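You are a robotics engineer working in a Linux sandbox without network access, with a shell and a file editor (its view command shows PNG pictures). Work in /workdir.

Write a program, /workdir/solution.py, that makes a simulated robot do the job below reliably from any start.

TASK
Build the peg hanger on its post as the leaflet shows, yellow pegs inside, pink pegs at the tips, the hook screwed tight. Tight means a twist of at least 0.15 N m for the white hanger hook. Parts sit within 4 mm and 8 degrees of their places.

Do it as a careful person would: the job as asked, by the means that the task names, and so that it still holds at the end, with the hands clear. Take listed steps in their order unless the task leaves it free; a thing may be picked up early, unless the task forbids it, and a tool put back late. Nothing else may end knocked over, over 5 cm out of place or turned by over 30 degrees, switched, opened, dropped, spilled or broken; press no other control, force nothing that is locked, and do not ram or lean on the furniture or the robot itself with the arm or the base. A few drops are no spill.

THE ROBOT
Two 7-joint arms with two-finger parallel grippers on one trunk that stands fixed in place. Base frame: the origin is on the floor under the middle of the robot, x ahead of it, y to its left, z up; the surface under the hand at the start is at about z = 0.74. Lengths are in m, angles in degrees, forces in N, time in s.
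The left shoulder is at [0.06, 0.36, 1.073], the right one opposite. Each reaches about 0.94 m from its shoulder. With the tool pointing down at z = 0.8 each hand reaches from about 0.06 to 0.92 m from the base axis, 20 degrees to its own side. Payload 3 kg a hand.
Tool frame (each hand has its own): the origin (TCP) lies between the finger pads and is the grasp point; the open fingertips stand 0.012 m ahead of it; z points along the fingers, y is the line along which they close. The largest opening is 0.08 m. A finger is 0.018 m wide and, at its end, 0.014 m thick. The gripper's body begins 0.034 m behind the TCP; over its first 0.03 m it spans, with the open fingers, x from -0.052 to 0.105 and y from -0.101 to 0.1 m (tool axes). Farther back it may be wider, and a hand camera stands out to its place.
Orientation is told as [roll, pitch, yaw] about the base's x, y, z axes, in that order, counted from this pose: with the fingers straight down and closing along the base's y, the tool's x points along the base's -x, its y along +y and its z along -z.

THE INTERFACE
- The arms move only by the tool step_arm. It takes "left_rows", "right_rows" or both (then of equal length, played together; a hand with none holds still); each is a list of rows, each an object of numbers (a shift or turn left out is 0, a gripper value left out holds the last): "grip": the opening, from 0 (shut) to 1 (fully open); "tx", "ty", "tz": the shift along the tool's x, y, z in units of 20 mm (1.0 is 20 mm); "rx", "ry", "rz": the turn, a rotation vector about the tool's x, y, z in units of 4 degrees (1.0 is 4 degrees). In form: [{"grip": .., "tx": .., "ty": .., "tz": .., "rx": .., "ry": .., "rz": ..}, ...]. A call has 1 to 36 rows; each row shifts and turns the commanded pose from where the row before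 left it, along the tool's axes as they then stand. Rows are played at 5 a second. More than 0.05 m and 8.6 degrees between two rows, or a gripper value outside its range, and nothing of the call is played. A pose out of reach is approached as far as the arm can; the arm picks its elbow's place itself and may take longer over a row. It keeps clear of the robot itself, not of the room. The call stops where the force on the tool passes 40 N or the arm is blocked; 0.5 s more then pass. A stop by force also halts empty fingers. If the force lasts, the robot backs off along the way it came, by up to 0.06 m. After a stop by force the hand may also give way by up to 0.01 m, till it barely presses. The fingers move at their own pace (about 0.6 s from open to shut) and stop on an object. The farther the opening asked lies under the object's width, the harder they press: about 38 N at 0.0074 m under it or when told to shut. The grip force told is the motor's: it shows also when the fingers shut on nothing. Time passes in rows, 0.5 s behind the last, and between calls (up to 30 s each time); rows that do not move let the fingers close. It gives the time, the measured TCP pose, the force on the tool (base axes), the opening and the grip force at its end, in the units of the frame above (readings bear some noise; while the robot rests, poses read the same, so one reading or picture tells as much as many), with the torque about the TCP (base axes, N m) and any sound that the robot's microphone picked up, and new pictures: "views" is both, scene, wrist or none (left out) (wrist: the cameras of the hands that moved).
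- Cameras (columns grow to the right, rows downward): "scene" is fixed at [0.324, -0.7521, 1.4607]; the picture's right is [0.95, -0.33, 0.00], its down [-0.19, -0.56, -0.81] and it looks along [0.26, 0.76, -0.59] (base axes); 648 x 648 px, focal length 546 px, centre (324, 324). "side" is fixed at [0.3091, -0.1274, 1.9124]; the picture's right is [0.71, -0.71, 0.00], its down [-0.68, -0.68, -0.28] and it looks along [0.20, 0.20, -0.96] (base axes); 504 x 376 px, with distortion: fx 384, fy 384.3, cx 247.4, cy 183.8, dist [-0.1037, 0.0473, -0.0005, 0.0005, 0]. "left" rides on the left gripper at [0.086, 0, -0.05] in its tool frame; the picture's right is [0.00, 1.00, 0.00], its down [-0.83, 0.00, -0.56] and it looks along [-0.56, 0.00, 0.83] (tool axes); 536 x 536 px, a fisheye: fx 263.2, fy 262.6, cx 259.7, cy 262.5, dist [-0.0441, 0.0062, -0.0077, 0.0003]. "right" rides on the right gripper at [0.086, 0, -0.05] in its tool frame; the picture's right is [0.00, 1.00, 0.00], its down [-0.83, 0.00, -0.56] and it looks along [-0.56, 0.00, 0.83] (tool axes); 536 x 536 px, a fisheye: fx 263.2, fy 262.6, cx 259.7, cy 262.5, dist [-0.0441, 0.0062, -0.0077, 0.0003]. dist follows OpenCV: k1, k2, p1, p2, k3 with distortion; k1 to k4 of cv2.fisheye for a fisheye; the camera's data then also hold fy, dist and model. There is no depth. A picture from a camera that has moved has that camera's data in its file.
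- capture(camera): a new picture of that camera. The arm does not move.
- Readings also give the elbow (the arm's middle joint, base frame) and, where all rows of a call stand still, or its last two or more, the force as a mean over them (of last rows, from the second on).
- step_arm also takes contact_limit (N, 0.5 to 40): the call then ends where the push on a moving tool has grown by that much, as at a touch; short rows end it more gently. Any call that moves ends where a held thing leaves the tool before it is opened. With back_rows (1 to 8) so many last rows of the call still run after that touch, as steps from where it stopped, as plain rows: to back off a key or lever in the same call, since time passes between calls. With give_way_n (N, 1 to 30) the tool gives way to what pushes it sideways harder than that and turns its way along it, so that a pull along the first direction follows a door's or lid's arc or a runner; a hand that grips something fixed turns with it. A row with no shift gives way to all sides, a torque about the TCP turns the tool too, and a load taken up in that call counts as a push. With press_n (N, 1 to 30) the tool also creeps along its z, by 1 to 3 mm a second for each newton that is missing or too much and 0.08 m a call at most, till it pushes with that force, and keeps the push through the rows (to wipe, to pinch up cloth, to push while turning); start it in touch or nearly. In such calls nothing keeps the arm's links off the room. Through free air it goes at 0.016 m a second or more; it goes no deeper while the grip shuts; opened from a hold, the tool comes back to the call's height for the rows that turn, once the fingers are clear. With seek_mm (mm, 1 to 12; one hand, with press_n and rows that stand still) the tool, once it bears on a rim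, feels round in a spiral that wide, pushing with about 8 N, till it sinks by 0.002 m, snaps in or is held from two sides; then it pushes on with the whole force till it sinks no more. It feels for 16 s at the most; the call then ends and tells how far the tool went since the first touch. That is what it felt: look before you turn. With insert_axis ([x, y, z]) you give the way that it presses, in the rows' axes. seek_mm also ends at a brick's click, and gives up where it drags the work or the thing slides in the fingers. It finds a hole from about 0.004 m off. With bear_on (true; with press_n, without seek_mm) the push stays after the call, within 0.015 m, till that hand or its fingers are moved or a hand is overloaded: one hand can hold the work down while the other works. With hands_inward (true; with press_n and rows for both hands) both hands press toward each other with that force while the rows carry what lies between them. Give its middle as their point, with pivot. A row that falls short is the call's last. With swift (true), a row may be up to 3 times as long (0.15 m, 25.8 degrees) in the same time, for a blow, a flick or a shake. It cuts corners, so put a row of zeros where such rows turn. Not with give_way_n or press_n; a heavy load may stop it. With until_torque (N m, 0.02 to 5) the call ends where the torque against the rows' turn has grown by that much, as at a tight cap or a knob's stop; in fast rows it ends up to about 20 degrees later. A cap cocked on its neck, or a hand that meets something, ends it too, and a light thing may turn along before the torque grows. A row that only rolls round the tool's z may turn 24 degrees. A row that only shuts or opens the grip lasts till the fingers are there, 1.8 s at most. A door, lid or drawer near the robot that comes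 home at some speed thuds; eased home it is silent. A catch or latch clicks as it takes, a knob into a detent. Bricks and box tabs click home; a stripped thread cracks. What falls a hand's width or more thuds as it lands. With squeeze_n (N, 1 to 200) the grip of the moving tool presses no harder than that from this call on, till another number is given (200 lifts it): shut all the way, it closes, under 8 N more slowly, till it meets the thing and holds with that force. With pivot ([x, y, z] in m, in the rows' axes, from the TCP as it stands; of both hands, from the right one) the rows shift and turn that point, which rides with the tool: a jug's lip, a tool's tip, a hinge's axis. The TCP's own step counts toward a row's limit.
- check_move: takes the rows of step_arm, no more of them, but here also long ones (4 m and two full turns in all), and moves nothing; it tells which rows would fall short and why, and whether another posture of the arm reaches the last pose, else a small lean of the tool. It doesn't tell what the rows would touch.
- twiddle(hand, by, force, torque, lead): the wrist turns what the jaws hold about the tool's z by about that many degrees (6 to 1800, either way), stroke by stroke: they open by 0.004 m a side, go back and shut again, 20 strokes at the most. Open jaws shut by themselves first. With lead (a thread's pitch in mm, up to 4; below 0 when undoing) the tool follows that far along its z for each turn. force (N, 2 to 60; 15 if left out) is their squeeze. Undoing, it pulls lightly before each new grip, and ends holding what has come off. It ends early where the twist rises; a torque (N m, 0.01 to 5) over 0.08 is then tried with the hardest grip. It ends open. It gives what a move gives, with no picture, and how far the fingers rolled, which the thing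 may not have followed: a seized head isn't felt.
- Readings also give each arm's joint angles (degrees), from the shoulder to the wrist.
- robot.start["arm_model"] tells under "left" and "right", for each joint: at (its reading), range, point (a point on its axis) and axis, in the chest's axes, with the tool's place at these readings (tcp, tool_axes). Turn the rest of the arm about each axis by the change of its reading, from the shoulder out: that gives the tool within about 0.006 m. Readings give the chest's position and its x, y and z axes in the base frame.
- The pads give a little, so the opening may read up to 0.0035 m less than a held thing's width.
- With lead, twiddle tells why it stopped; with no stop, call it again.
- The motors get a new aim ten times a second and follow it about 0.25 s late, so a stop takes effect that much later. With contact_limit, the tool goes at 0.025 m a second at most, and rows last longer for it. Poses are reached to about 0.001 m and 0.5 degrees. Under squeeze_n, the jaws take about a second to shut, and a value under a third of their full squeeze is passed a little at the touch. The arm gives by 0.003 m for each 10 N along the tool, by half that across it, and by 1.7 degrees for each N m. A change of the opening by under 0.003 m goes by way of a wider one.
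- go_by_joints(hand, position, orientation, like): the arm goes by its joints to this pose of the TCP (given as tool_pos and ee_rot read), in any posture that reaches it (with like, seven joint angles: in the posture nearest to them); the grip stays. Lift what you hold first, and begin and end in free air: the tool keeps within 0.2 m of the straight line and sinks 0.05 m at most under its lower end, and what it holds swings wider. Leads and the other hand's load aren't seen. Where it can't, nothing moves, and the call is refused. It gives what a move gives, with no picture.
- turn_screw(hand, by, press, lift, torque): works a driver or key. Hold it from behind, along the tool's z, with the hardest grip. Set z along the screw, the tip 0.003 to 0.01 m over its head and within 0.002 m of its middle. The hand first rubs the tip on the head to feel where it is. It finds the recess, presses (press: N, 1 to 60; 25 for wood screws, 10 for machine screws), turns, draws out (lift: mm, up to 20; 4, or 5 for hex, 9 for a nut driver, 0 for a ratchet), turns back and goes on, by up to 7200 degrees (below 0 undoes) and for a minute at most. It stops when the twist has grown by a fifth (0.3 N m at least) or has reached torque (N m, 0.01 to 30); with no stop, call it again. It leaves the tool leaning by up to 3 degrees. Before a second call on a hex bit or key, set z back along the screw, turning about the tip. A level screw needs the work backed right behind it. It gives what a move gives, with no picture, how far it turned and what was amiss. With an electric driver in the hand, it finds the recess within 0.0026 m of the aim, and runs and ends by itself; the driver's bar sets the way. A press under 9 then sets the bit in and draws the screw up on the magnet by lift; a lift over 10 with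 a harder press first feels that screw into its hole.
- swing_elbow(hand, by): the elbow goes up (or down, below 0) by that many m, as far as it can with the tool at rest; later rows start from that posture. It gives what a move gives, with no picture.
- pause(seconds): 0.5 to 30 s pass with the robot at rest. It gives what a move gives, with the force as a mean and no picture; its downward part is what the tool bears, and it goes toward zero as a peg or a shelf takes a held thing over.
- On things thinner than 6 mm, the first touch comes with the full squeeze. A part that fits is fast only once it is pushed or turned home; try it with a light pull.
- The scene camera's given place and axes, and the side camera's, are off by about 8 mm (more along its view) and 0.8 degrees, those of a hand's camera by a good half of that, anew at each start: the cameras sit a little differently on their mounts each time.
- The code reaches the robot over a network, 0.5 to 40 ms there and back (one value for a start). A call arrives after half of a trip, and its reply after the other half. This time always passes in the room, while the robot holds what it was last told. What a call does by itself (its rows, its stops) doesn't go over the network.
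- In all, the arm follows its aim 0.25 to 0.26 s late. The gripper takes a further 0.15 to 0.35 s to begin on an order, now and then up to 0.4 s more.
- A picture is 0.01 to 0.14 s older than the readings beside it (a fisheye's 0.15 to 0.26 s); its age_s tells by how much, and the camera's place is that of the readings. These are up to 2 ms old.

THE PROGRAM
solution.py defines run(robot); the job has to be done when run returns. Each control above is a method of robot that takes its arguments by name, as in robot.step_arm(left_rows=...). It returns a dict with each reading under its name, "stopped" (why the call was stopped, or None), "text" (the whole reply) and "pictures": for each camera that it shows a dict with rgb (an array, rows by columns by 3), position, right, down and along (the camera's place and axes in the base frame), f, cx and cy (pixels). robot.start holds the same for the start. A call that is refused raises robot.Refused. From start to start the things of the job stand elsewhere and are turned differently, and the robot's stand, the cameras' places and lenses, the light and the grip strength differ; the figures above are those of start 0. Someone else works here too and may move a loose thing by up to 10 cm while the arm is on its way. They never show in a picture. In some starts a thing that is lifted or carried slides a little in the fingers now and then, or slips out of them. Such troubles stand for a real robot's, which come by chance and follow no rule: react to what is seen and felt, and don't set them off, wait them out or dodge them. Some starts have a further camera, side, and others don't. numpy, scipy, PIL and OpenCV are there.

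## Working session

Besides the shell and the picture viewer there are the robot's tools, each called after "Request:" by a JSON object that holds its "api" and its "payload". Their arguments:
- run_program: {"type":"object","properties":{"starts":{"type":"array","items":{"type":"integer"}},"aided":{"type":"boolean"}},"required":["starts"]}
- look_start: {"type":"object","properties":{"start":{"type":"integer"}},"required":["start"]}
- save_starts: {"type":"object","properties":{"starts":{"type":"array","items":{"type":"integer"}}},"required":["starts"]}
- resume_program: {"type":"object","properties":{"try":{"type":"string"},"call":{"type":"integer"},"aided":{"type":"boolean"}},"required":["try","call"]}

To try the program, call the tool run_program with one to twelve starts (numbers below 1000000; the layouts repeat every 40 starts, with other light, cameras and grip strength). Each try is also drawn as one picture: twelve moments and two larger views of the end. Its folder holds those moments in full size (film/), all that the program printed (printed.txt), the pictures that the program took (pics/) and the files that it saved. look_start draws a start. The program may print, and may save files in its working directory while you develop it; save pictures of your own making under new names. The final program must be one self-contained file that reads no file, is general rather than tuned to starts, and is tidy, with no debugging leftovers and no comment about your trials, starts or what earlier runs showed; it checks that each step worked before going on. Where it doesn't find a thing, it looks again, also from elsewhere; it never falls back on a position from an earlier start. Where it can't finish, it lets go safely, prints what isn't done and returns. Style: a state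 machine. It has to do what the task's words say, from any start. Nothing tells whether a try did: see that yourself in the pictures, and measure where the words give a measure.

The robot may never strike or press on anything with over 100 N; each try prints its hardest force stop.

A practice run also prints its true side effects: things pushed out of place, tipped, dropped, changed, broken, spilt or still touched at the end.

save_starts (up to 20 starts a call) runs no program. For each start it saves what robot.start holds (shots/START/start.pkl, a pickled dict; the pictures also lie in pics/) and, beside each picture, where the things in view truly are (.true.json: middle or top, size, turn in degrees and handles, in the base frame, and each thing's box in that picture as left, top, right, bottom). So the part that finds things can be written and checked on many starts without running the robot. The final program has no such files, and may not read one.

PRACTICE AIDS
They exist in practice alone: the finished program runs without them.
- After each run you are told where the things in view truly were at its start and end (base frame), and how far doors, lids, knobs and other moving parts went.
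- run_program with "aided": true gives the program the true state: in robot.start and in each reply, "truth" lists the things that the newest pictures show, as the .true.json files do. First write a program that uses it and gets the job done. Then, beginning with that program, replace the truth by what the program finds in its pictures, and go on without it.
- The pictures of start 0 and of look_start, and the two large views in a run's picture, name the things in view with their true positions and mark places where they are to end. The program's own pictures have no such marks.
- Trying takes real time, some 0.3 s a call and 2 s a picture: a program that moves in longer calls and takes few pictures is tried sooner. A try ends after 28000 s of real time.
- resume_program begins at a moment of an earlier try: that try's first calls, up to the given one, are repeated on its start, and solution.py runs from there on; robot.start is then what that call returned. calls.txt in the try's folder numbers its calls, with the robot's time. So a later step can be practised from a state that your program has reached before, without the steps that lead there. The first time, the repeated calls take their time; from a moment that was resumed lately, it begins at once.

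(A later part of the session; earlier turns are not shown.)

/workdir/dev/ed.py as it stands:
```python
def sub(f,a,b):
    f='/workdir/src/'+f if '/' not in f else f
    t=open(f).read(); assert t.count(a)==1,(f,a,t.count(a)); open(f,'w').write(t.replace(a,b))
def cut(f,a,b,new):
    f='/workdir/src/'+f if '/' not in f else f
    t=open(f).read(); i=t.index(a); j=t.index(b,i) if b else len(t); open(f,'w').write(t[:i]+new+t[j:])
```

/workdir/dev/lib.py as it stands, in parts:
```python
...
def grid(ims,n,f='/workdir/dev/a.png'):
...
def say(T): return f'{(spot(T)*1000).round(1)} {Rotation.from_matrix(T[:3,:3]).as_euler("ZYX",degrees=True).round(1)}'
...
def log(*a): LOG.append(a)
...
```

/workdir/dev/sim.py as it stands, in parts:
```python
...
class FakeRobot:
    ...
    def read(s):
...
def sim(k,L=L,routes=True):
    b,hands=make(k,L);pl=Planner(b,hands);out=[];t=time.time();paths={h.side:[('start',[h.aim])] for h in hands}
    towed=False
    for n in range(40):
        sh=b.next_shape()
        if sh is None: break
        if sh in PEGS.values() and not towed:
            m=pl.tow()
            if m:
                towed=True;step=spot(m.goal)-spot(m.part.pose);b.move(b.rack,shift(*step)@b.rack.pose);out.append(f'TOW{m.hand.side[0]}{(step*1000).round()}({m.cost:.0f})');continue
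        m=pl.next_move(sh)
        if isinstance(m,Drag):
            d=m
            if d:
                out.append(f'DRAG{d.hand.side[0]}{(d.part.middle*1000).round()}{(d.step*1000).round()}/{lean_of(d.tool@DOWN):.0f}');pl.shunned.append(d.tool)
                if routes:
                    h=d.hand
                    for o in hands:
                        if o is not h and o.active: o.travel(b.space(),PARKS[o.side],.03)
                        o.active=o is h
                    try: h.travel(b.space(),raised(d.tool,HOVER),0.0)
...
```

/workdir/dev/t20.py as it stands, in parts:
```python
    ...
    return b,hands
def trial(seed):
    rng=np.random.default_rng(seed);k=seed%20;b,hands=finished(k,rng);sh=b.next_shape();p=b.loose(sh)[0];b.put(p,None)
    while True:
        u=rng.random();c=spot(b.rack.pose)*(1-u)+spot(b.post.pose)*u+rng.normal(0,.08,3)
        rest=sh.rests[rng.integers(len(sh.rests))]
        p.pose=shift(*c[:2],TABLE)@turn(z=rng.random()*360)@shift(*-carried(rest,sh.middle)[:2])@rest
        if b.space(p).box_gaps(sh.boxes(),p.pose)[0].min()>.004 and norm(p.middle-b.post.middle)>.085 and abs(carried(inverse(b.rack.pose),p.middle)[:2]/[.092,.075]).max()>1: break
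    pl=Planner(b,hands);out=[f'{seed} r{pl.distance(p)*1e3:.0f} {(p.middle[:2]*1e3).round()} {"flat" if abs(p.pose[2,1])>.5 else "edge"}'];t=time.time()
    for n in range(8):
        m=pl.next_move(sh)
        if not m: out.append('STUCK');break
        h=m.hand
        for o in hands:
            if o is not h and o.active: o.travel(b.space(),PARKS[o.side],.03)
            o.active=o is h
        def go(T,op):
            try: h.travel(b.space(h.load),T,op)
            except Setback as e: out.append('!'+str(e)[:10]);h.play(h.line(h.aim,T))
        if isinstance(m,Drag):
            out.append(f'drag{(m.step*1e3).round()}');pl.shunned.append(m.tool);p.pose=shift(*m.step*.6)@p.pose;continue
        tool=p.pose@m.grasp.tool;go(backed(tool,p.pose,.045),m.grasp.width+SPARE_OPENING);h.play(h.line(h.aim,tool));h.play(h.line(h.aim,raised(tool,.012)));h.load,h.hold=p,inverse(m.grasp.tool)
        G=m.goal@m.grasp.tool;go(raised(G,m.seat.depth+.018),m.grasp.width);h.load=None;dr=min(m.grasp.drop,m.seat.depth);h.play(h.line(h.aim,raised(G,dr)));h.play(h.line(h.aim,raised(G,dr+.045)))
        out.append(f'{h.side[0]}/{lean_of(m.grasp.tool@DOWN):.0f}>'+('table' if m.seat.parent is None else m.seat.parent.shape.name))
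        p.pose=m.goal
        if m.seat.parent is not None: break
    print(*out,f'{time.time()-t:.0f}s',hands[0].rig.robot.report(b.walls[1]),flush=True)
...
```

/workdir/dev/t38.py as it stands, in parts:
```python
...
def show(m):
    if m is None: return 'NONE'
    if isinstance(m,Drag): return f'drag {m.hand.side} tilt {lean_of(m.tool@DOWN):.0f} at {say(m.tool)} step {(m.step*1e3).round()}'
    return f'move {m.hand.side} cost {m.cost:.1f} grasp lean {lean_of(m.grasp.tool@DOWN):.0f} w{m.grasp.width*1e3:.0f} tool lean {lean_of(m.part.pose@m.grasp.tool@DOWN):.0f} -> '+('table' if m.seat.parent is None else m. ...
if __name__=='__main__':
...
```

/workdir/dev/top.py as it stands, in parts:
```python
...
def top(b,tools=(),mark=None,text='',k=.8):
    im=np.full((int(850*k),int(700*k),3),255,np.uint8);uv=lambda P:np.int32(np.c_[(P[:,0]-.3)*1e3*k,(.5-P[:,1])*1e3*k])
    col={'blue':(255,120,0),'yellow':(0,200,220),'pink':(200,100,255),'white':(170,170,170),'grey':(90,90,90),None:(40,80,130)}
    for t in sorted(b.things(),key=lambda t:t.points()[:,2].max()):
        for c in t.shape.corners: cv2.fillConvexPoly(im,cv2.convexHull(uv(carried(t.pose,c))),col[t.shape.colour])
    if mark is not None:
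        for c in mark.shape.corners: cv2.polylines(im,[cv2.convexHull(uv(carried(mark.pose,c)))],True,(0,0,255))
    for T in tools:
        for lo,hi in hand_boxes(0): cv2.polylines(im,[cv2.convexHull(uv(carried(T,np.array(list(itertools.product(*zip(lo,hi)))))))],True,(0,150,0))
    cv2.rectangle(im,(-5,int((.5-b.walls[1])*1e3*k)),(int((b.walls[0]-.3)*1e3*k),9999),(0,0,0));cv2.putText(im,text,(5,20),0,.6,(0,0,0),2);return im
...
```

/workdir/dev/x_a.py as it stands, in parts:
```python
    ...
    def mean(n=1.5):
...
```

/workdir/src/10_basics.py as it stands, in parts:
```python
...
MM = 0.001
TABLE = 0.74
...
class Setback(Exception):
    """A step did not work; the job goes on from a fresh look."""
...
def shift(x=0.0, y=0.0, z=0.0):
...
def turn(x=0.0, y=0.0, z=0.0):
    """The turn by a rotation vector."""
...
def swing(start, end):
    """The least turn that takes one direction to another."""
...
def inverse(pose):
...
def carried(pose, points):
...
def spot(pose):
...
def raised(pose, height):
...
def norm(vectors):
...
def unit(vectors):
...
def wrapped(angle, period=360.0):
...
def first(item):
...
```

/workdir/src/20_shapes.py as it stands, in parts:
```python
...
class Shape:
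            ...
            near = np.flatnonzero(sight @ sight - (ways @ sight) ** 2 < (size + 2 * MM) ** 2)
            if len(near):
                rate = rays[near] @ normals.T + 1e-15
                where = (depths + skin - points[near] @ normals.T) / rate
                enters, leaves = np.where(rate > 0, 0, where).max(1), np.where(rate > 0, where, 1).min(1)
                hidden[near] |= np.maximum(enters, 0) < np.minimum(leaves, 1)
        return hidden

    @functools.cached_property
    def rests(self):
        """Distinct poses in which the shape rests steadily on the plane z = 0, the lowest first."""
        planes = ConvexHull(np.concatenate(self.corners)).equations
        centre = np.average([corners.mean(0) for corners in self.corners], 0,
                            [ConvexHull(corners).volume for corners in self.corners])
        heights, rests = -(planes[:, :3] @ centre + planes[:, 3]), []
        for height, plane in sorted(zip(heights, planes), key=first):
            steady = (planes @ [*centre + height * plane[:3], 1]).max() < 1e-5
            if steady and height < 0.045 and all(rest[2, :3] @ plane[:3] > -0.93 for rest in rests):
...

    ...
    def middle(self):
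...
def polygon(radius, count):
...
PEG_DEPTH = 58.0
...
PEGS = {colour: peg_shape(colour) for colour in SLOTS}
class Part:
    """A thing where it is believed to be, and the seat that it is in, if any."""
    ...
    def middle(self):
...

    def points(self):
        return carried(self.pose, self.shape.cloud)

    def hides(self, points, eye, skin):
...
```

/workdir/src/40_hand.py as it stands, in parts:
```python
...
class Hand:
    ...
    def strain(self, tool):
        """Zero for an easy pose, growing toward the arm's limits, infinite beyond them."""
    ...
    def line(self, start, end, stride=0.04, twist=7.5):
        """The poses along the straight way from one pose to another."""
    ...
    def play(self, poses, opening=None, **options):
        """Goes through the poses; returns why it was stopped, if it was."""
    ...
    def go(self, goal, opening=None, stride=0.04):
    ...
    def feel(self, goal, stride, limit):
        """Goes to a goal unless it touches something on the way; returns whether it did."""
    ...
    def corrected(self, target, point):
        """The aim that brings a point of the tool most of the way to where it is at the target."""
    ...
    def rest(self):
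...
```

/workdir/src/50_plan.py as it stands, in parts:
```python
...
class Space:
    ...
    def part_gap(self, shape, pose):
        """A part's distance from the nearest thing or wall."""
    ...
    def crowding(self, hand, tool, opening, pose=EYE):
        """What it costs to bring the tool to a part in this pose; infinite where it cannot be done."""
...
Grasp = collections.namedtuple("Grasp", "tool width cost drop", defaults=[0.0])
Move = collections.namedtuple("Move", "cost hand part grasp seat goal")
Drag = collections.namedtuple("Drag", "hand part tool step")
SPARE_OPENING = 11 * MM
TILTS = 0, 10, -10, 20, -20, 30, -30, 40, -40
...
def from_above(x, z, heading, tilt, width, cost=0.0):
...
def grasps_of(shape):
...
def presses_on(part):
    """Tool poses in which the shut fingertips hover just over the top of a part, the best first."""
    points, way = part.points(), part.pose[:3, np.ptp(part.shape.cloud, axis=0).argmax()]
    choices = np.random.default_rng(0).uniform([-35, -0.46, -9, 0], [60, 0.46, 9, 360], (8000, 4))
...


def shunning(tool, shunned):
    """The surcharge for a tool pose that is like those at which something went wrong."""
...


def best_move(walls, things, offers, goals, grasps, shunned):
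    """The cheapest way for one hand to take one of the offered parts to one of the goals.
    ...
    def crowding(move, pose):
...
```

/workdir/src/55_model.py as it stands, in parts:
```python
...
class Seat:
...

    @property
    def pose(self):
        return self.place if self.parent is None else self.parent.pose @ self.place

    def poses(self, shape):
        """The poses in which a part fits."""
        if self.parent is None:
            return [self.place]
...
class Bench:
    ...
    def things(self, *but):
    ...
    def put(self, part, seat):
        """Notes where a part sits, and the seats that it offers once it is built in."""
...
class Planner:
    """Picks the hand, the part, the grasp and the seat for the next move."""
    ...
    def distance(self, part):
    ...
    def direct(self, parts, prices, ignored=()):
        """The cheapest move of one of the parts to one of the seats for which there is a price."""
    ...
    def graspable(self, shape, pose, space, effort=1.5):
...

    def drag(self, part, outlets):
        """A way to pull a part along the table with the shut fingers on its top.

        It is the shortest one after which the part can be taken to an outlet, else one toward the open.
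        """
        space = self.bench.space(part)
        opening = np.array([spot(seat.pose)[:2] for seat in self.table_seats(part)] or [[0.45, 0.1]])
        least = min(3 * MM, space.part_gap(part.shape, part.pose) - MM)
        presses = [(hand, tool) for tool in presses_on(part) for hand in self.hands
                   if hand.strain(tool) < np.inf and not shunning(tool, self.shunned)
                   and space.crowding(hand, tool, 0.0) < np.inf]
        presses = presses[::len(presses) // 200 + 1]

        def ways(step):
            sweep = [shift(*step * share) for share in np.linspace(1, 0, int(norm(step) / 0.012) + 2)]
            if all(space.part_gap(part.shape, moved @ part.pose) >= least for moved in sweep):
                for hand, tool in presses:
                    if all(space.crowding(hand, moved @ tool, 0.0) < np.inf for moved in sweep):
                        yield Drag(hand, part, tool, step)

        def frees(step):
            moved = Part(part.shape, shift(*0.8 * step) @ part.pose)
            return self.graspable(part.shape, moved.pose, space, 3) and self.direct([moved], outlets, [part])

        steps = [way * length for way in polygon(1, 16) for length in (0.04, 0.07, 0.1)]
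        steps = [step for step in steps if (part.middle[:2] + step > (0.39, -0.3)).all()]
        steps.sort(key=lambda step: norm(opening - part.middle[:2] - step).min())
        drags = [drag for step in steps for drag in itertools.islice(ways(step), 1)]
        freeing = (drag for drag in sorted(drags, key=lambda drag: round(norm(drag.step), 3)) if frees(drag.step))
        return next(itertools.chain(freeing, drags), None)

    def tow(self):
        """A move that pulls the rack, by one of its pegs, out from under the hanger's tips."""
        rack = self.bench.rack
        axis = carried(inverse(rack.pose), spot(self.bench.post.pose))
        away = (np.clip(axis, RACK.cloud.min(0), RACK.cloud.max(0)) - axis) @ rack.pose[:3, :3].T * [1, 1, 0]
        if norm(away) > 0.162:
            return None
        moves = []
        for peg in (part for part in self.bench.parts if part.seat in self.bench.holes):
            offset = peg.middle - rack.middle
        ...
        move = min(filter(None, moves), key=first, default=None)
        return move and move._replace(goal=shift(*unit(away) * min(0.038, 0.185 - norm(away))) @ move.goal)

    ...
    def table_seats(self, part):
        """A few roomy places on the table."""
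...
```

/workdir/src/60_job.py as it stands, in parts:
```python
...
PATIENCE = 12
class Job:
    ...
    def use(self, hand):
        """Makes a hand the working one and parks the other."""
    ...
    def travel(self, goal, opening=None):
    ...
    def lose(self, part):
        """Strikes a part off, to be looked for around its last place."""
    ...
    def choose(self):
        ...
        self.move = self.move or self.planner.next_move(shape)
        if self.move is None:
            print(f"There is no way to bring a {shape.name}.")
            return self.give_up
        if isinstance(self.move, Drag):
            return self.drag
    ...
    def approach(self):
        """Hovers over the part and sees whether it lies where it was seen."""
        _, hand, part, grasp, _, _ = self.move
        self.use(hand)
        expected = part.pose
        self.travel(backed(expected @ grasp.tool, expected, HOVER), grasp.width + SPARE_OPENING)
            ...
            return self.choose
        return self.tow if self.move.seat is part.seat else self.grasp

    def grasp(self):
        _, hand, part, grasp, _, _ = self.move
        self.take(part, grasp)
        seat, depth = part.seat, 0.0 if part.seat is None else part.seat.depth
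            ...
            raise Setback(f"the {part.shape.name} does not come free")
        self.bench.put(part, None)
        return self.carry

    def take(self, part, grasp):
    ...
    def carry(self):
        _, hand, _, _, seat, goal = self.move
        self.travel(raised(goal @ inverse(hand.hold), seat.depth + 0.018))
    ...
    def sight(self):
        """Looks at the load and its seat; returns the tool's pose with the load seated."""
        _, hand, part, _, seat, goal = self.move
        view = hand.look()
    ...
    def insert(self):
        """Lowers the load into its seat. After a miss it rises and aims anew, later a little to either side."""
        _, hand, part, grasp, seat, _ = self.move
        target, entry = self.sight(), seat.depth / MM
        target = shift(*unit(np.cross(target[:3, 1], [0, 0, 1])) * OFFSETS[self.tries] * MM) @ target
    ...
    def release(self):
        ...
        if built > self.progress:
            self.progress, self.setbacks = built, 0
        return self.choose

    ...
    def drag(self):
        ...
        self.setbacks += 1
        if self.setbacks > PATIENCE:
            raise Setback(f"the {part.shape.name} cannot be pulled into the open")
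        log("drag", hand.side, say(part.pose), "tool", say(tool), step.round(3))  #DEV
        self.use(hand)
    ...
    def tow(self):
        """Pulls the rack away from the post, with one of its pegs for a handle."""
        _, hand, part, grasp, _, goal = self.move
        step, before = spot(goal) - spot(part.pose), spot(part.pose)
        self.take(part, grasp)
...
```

```bash
cd /workdir && cat > /tmp/e7.py <<'EOF'
from ed import *
sub('20_shapes.py','''        centre = np.average([corners.mean(0) for corners in self.corners], 0,
                            [ConvexHull(corners).volume for corners in self.corners])
        heights, rests = -(planes[:, :3] @ centre + planes[:, 3]), []
''','''        heights, rests = -planes @ [*self.centre, 1], []
''')
sub('20_shapes.py','[*centre + height * plane[:3], 1]','[*self.centre + height * plane[:3], 1]')
sub('20_shapes.py','''    @functools.cached_property
    def rests(self):''','''    @functools.cached_property
    def centre(self):
        """The centre of mass."""
        volumes = [ConvexHull(corners).volume for corners in self.corners]
        return np.average([corners.mean(0) for corners in self.corners], 0, volumes)

    @functools.cached_property
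    def rests(self):''')
sub('20_shapes.py','''    def points(self):
        return carried(self.pose, self.shape.cloud)
''','''    @property
    def lengthwise(self):
        return self.pose[:3, np.ptp(self.shape.cloud, axis=0).argmax()]

    def points(self):
        return carried(self.pose, self.shape.cloud)
''')
sub('50_plan.py','points, way = part.points(), part.pose[:3, np.ptp(part.shape.cloud, axis=0).argmax()]','points, way = part.points(), part.lengthwise')
sub('50_plan.py','''Move = collections.namedtuple("Move", "cost hand part grasp seat goal")
Drag = collections.namedtuple("Drag", "hand part tool step")
''','''Move = collections.namedtuple("Move", "cost hand part grasp seat goal errand", defaults=[None])
Drag = collections.namedtuple("Drag", "hand part tool step")
''')
sub('50_plan.py','''def shunning(tool''','''def sweep(step):
    """The shifts along a step on the table, the farthest first."""
    return [shift(*step * share) for share in np.linspace(1, 0, int(norm(step) / 0.012) + 2)]


def shunning(tool''')
cut('55_model.py','    def drag(self, part, outlets):','    def tow(self)','''    def drag(self, part, outlets):
        """A way to shift a part along the table: the shortest that frees it for an outlet, else one toward the open."""
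        space = self.bench.space(part)
        opening = np.array([spot(seat.pose)[:2] for seat in self.table_seats(part)] or [[0.45, 0.1]])
        least = min(3 * MM, space.part_gap(part.shape, part.pose) - MM)
        heading = turn(z=np.degrees(np.arctan2(*part.lengthwise[1::-1])))[:2, :2]
        steps = [heading @ way * length for length in (0.04, 0.07, 0.1) for way in polygon(1, 16)]
        steps = [step for step in steps if (part.middle[:2] + step > (0.39, -0.3)).all()
                 and all(space.part_gap(part.shape, moved @ part.pose) >= least for moved in sweep(step))]
        options = []
        for surcharge, ways in ((0.0, self.pulls), (0.03, self.pokes)):
            for step, way in ways(part, steps, space):
                moved = Part(part.shape, shift(*0.8 * step) @ part.pose)
                if self.graspable(part.shape, moved.pose, space, 3) and self.direct([moved], outlets, [part]):
                    return way
                options.append((norm(opening - moved.middle[:2]).min() + surcharge, way))
        return min(options, key=first, default=(0, None))[1]

    def pulls(self, part, steps, space):
        """The steps by which a part can be pulled with the shut fingers on its top, each with how."""
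        presses = [(hand, tool) for tool in presses_on(part) for hand in self.hands
                   if hand.strain(tool) < np.inf and not shunning(tool, self.shunned)
                   and space.crowding(hand, tool, 0.0) < np.inf]
        for step in steps:
            for hand, tool in presses[::len(presses) // 200 + 1]:
                if all(space.crowding(hand, moved @ tool, 0.0) < np.inf for moved in sweep(step)):
                    yield step, Drag(hand, part, tool, step)
                    break

    def pokes(self, part, steps, space):
        """The steps by which a part can be pushed with a peg for a stick, each with the move that borrows the peg."""
        borrowings = [move for move in map(self.borrowing, self.hands) if move]
        centre = carried(part.pose, part.shape.centre)[:2]
        offsets = part.points()[:, :2] - centre
        for step in steps:
            way = unit(step)
            if 0.5 < abs(part.lengthwise[:2] @ way) < 0.97:
                continue
            behind = 16 * MM - (offsets[abs(offsets @ [way[1], -way[0]]) < 8 * MM] @ way).min(initial=0)
            start = shift(*centre - way * behind, TABLE + (PEG_DEPTH + 6) * MM) @ swing([1, 0, 0], [*way, 0])
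            push = step + way * 12 * MM
            for yaw, move in itertools.product(sorted(range(0, 360, 15), key=lambda yaw: abs(wrapped(yaw, 90))), borrowings):
                poses = [moved @ start @ turn(z=yaw) for moved in sweep(push)]
                if all(space.crowding(move.hand, pose @ move.grasp.tool, move.grasp.width) < np.inf
                       and space.part_gap(move.part.shape, pose) > 0.5 * MM for pose in poses):
                    yield step, move._replace(errand=Drag(move.hand, part, poses[-1] @ move.grasp.tool, push))
                    break

    def borrowing(self, hand):
        """A move in which the hand takes a peg by its head, upright, and puts it back."""
        pegs = [part for part in self.bench.parts if part.shape in PEGS.values() and part.seat is not None]
        moves = [best_move(self.bench.walls, self.bench.things(), [(9 * (peg.seat not in self.bench.holes), hand, peg)],
                           [(0.0, peg.seat, peg.pose)], [grasp for grasp in grasps_of(peg.shape) if not grasp.cost],
                           self.shunned) for peg in pegs]
        return min(filter(None, moves), key=first, default=None)

''')
sub('60_job.py','''        _, hand, part, grasp, _, _ = self.move
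        self.use(hand)
''','''        hand, part, grasp = self.move[1:4]
        self.use(hand)
''')
sub('60_job.py','''        return self.tow if self.move.seat is part.seat else self.grasp

    def grasp(self):
        _, hand, part, grasp, _, _ = self.move
''','''        return self.tow if self.move.errand is self.bench.rack else self.grasp

    def grasp(self):
        hand, part, grasp = self.move[1:4]
''')
sub('60_job.py','''        self.bench.put(part, None)
        return self.carry
''','''        self.bench.put(part, None)
        return self.poke if self.move.errand else self.carry
''')
sub('60_job.py','_, hand, _, _, seat, goal = self.move','hand, seat, goal = self.hand, self.move.seat, self.move.goal')
sub('60_job.py','_, hand, part, _, seat, goal = self.move','hand, part, _, seat, goal = self.move[1:6]')
sub('60_job.py','''        _, hand, part, grasp, seat, _ = self.move
        target''','''        hand, part, grasp, seat = self.move[1:5]
        target''')
sub('60_job.py','''        _, hand, part, grasp, seat, _ = self.move
        self.let_go''','''        hand, part, grasp, seat = self.move[1:5]
        self.let_go''')
sub('60_job.py','''            self.progress, self.setbacks = built, 0
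        return self.choose''','''            self.progress, self.setbacks = built, 0
        return self.search''')
sub('60_job.py','''        _, hand, part, grasp, _, goal = self.move
''','''        hand, part, grasp, _, goal = self.move[1:6]
''')
sub('60_job.py','''    def tow(self):
''','''    def poke(self):
        """Pushes a part that the hand cannot get at along the table, with the held peg for a stick."""
        hand, part, tool, step = self.move.errand
        log("poke", hand.side, say(part.pose), "tool", say(tool), step.round(3))  #DEV
        self.setbacks += 1
        self.travel(raised(tool, 0.03))
        hand.rest()
        hand.tare = hand.force
        if not hand.feel(hand.corrected(tool, (0, 0, 0)), 5 * MM, 3):
            hand.feel(shift(*step) @ hand.aim, 4 * MM, 4)
        log("  poked", say(hand.pose), hand.force - hand.tare)  #DEV
        hand.go(raised(hand.aim, 0.06), stride=0.015)
        part.pose = shift(*0.8 * step) @ part.pose
        self.lose(part)
        return self.carry

    def tow(self):
''')
sub('55_model.py','''return move and move._replace(goal=shift(*unit(away) * min(0.038, 0.185 - norm(away))) @ move.goal)''','''step = unit(away) * min(0.038, 0.185 - norm(away))
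        return move and move._replace(goal=shift(*step) @ move.goal, errand=rack)''')
sub('60_job.py','''        if self.move is None:
            print(f"There is no way to bring a {shape.name}.")
            return self.give_up
''','''        if self.move is None or self.setbacks > PATIENCE:
            print(f"There is no way to bring a {shape.name}.")
            return self.give_up
''')
sub('60_job.py','''        if self.setbacks > PATIENCE:
            raise Setback(f"the {part.shape.name} cannot be pulled into the open")
''','')
sub('60_job.py','return self.tow if self.move.errand is self.bench.rack else self.grasp','return self.tow if isinstance(self.move.errand, Part) else self.grasp')
EOF
PYTHONPATH=/workdir/dev python /tmp/e7.py && cd dev && export OMP_NUM_THREADS=1 OPENBLAS_NUM_THREADS=1 && python - <<'EOF'
import re
t=open('t38.py').read()
t=t.replace("    return f'move","    if m.errand: return 'poke with '+m.part.shape.name+' '+show(m.errand)\n    return f'move")
open('t38.py','w').write(t)
EOF
python t38.py 025_start40:9999 025_start56:9999 025_start57:9999 025_start41:376 025_start47:220 2>&1 | grep -v "^025\|Gimbal"
```

```text
    poke with yellow peg drag left tilt 0 at [700.9  48.2 817.3] [159.3  -0.  180. ] step [ 77. -29.] 43s
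    drag right tilt 53 at [687.9  29.2 825.5] [119.5 -52.7 180. ] step [ -0. -40.] 31s
    poke with pink peg drag right tilt 0 at [681.8 -23.7 817.3] [103.9   0.  180. ] step [-50. -13.] 44s
    drag left tilt 45 at [697.9 283.5 773.8] [-57.9 -45.4 180. ] step [-73.  68.] 21s
    drag left tilt 20 at [726.2 142.7 773.3] [ 93.7  19.6 180. ] step [ 1. 70.] 23s
```

```bash
cd /workdir && cat > /tmp/e8.py <<'EOF'
from ed import *
sub('55_model.py','''        return move and move._replace(goal=shift(*step) @ move.goal, errand=rack)''','''        return move and move._replace(errand=Drag(move.hand, rack, move.goal @ move.grasp.tool, step))''')
sub('60_job.py','return self.tow if isinstance(self.move.errand, Part) else self.grasp','return self.tow if self.move.errand and self.move.errand.part is self.bench.rack else self.grasp')
sub('60_job.py','''        hand, part, grasp, _, goal = self.move[1:6]
        step, before = spot(goal) - spot(part.pose), spot(part.pose)
''','''        hand, part, grasp = self.move[1:4]
        step, before = self.move.errand.step, spot(part.pose)
''')
sub('/workdir/dev/sim.py','step=spot(m.goal)-spot(m.part.pose)','step=m.errand.step')
sub('/workdir/dev/sim.py','''        if isinstance(m,Drag):
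''','''        if m and not isinstance(m,Drag) and m.errand:
            d=m.errand;out.append(f'POKE{d.hand.side[0]}{(d.part.middle*1000).round()}{(d.step*1000).round()}');d.part.pose=shift(*d.step*.7)@d.part.pose;continue
        if isinstance(m,Drag):
''')
sub('/workdir/dev/t20.py','''        tool=p.pose@m.grasp.tool;''','''        if m.errand:
            d=m.errand;out.append(f'poke{(d.step*1e3).round()}');T=m.part.pose@m.grasp.tool;go(raised(T,.07),.014);h.load,h.hold=m.part,inverse(m.grasp.tool)
            go(raised(d.tool,.03),.014);h.play(h.line(h.aim,raised(shift(*d.step)@d.tool,.06)));go(raised(T,.076),.014);h.load=None;p.pose=shift(*d.step*.6)@p.pose;continue
        tool=p.pose@m.grasp.tool;''')
sub('/workdir/dev/t20.py','rng.normal(0,.08,3)','rng.normal(0,.05,3)')
sub('/workdir/dev/t20.py','''{"flat" if abs(p.pose[2,1])>.5 else "edge"}''','''{"flat" if abs(p.pose[2,1])>.5 else "edge" if abs(p.pose[2,0])>.5 else "stand" if p.pose[2,2]>0 else "head"}''')
EOF
PYTHONPATH=/workdir/dev python /tmp/e8.py && cd dev && export OMP_NUM_THREADS=1 OPENBLAS_NUM_THREADS=1 && (timeout 540 python t20.py 100 130 > g1.txt 2>&1 & timeout 540 python t20.py 130 160 > g2.txt 2>&1; wait; cat g1.txt g2.txt | sed 's/ *|l.*marg \(.*\) err \(.*\) |r.*marg \(.*\) err \(.*\) |.*/ m\1,\3 e\2,\4/' | cut -c1-200)
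```

```text
130 r90 [714. -22.] stand STUCK 52s m0,0 e0,0
131 r170 [693. -69.] stand r/20>rack 1s m38,47 e0,0
132 r158 [630.  -5.] flat STUCK 41s m0,0 e0,0
```

```bash
cd /workdir/dev && export OMP_NUM_THREADS=1 OPENBLAS_NUM_THREADS=1 && python - <<'EOF'
t=open('t20.py').read()
t=t.replace("def trial(seed):\n","def setup(seed):\n").replace("    pl=Planner(b,hands);out=","    return b,hands,sh,p\ndef trial(seed):\n    b,hands,sh,p=setup(seed)\n    pl=Planner(b,hands);out=")
open('t20.py','w').write(t)
EOF
cat > t45.py <<'EOF'
from t20 import *
import top,cProfile,pstats
ims=[]
for s in map(int,sys.argv[1:]):
    b,hands,sh,p=setup(s);pl=Planner(b,hands);sp=b.space(p);t=time.time()
    least=min(3*MM,sp.part_gap(sh,p.pose)-MM);H=turn(z=np.degrees(np.arctan2(*p.lengthwise[1::-1])))[:2,:2]
    steps=[H@w*l for l in (.04,.07,.1) for w in polygon(1,16)];steps=[s for s in steps if all(sp.part_gap(sh,m@p.pose)>=least for m in sweep(s))]
    P=list(pl.pokes(p,steps,sp));print(s,len(steps),len(P),[(st*1e3).round().tolist() for st,_ in P][:12],f'{time.time()-t:.0f}s')
    ims.append(top.top(b,[m.errand.tool for _,m in P[:1]],p,str(s),.6))
grid(ims,4)
EOF
python t45.py 100 130 132 133
```

```text
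100 15 0 [] 4s
130 21 0 [] 3s
132 37 0 [] 3s
133 25 0 [] 2s
```

View /workdir/dev/a.png

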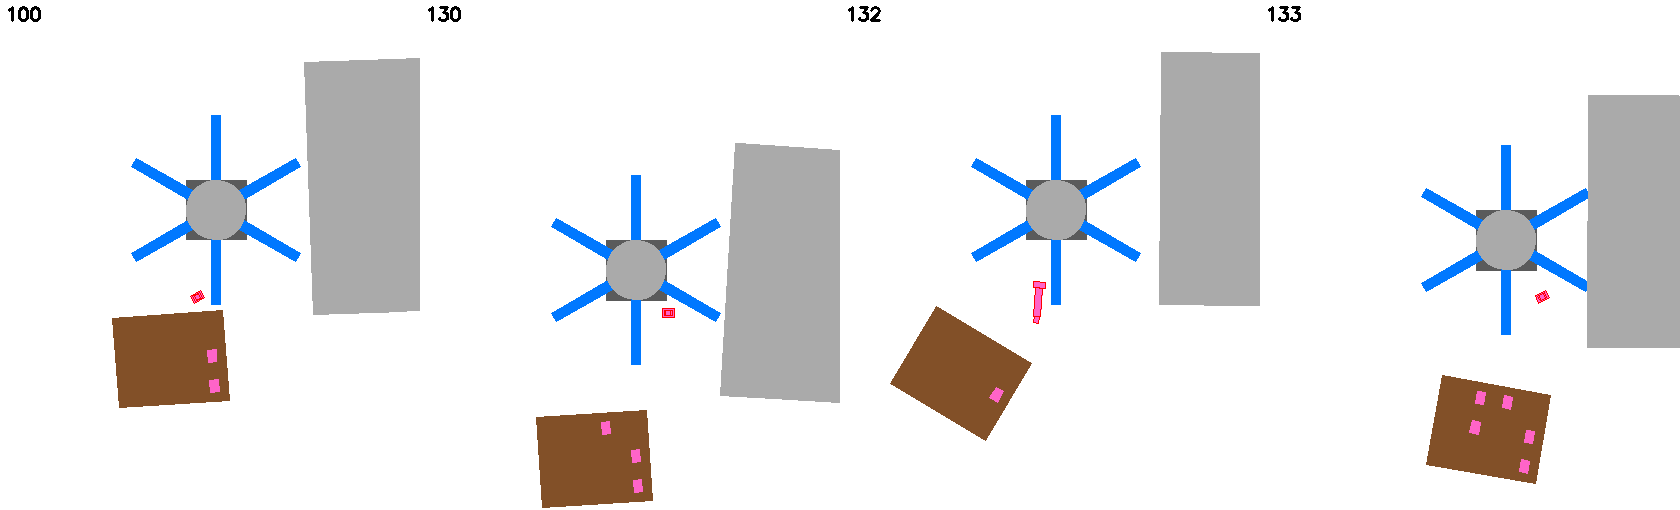

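```bash
cd /workdir && cat > /tmp/e9.py <<'EOF'
from ed import *
cut('55_model.py','    def pokes(self','    def tow(self)','''    def pokes(self, part, steps, space):
        """The steps by which a part can be pushed with a peg for a stick, each with the move that borrows the peg."""
        borrowings = [move for move in map(self.borrowing, self.hands) if move]
        for step in steps:
            push = step + 12 * MM * unit(step)
            for start, move in itertools.product(sticks_behind(part, unit(step)), borrowings):
                if all(space.crowding(move.hand, moved @ start @ move.grasp.tool, move.grasp.width) < np.inf
                       and space.part_gap(move.part.shape, moved @ start) > 0.5 * MM for moved in sweep(push)):
                    yield step, move._replace(errand=Drag(move.hand, part, start @ move.grasp.tool, push))
                    break

    def borrowing(self, hand):
        """A move in which the hand takes a peg by the very top of its head and puts it back."""
        grasps = [from_above(0, 16, heading, 0, 14) for heading in (0, 180)]
        moves = [best_move(self.bench.walls, self.bench.things(), [(9 * (peg.seat not in self.bench.holes), hand, peg)],
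                           [(0.0, peg.seat, peg.pose)], grasps, self.shunned)
                 for peg in self.bench.parts if peg.shape in PEGS.values() and peg.seat is not None]
        return min(filter(None, moves), key=first, default=None)

''')
sub('50_plan.py','''def sweep(step):''','''def sticks_behind(part, way):
    """Poses of an upright peg about to push a part one way: low at its centre of mass, else at its highest end."""
    points = part.points()
    high = points[points[:, 2] > max(TABLE + 12.5 * MM, points[:, 2].min() + 12 * MM)]
    aims = [(10.6, high.mean(0))] if len(high) else []
    if not 0.5 < abs(part.lengthwise[:2] @ way) < 0.97:
        aims.insert(0, (6, carried(part.pose, part.shape.centre)))
    for height, aim in aims:
        lane = shift(*aim[:2], TABLE + (height + PEG_DEPTH) * MM) @ turn(z=np.degrees(np.arctan2(way[1], way[0])))
        along, across, _ = carried(inverse(lane), points).T
        start = lane @ shift(along[abs(across) < 9 * MM].min(initial=0) - 14 * MM)
        yield from (start @ turn(z=yaw) for yaw in sorted(range(0, 360, 15), key=lambda yaw: abs(wrapped(yaw, 90))))


def sweep(step):''')
sub('55_model.py','for length in (0.04, 0.07, 0.1) for way','for length in (0.04, 0.07, 0.1, 0.02) for way')
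sub('55_model.py','''                options.append((norm(opening - moved.middle[:2]).min() + surcharge, way))''','''                remoteness = norm(opening - moved.middle[:2]).min() - 2 * min(self.distance(moved), 0.2)
                options.append((remoteness + surcharge, way))''')
sub('/workdir/dev/t45.py','(.04,.07,.1)','(.04,.07,.1,.02)')
sub('/workdir/dev/top.py','key=lambda t:t.points()[:,2].max()','key=lambda t:t.points()[:,2].max()+.01*(t.shape in PEGS.values())')
EOF
PYTHONPATH=/workdir/dev python /tmp/e9.py && cd dev && export OMP_NUM_THREADS=1 OPENBLAS_NUM_THREADS=1 && python t45.py 100 130 132 133 134 135 136 137
```

```text
100 23 3 [[-20.0, 35.0], [-35.0, 61.0], [-10.0, 17.0]] 17s
130 34 0 [] 14s
132 53 3 [[3.0, 40.0], [2.0, 20.0], [9.0, 18.0]] 17s
133 41 0 [] 9s
134 48 44 [[36.0, 18.0], [26.0, 30.0], [13.0, 38.0], [-3.0, 40.0], [-18.0, 36.0], [-30.0, 26.0], [-38.0, 13.0], [-40.0, -3.0], [-36.0, -18.0], [-26.0, -30.0], [-13.0, -38.0], [46.0, 53.0]] 11s
135 49 0 [] 17s
136 42 42 [[-39.0, 8.0], [-39.0, -7.0], [33.0, -23.0], [39.0, -8.0], [39.0, 7.0], [34.0, 22.0], [23.0, 33.0], [8.0, 39.0], [-7.0, 39.0], [-22.0, 34.0], [-33.0, 23.0], [-68.0, 15.0]] 3s
137 40 33 [[-16.0, 36.0], [-29.0, 27.0], [-37.0, 14.0], [-40.0, -1.0], [-36.0, -16.0], [40.0, 1.0], [36.0, 16.0], [27.0, 29.0], [14.0, 37.0], [-1.0, 40.0], [-29.0, 64.0], [-51.0, 48.0]] 4s
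```

View /workdir/dev/a.png

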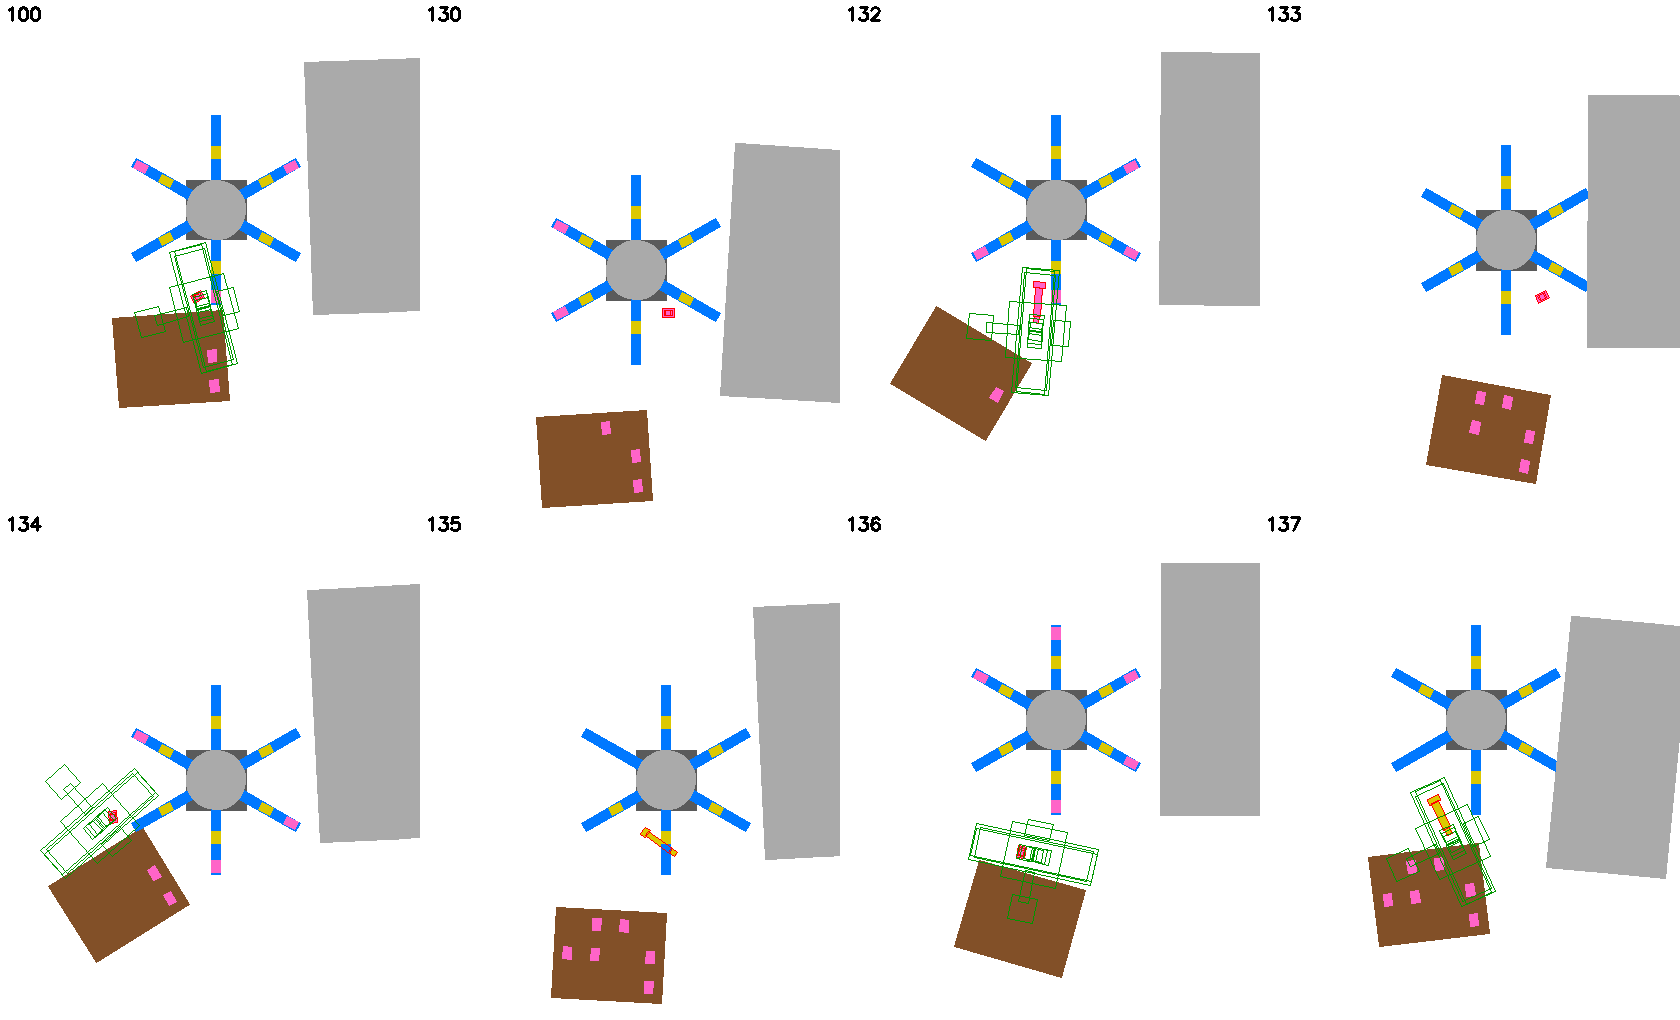

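```bash
cd /workdir; cat dev/simall.sh; wc -l src/*; ls runs | tail -5
```

```text
export OMP_NUM_THREADS=1 OPENBLAS_NUM_THREADS=1
cd /workdir/dev
python sim.py 0 1 2 3 4 5 6 7 8 9 > s1.txt 2>&1 &
python sim.py 10 11 12 13 14 15 16 17 18 19 > s2.txt 2>&1; wait; cat s1.txt s2.txt
   116 src/10_basics.py
   275 src/20_shapes.py
   400 src/30_vision.py
   327 src/40_hand.py
   308 src/50_plan.py
   432 src/55_model.py
   483 src/60_job.py
  2341 total
025_start47
025_start49
025_start52
025_start56
025_start57
```

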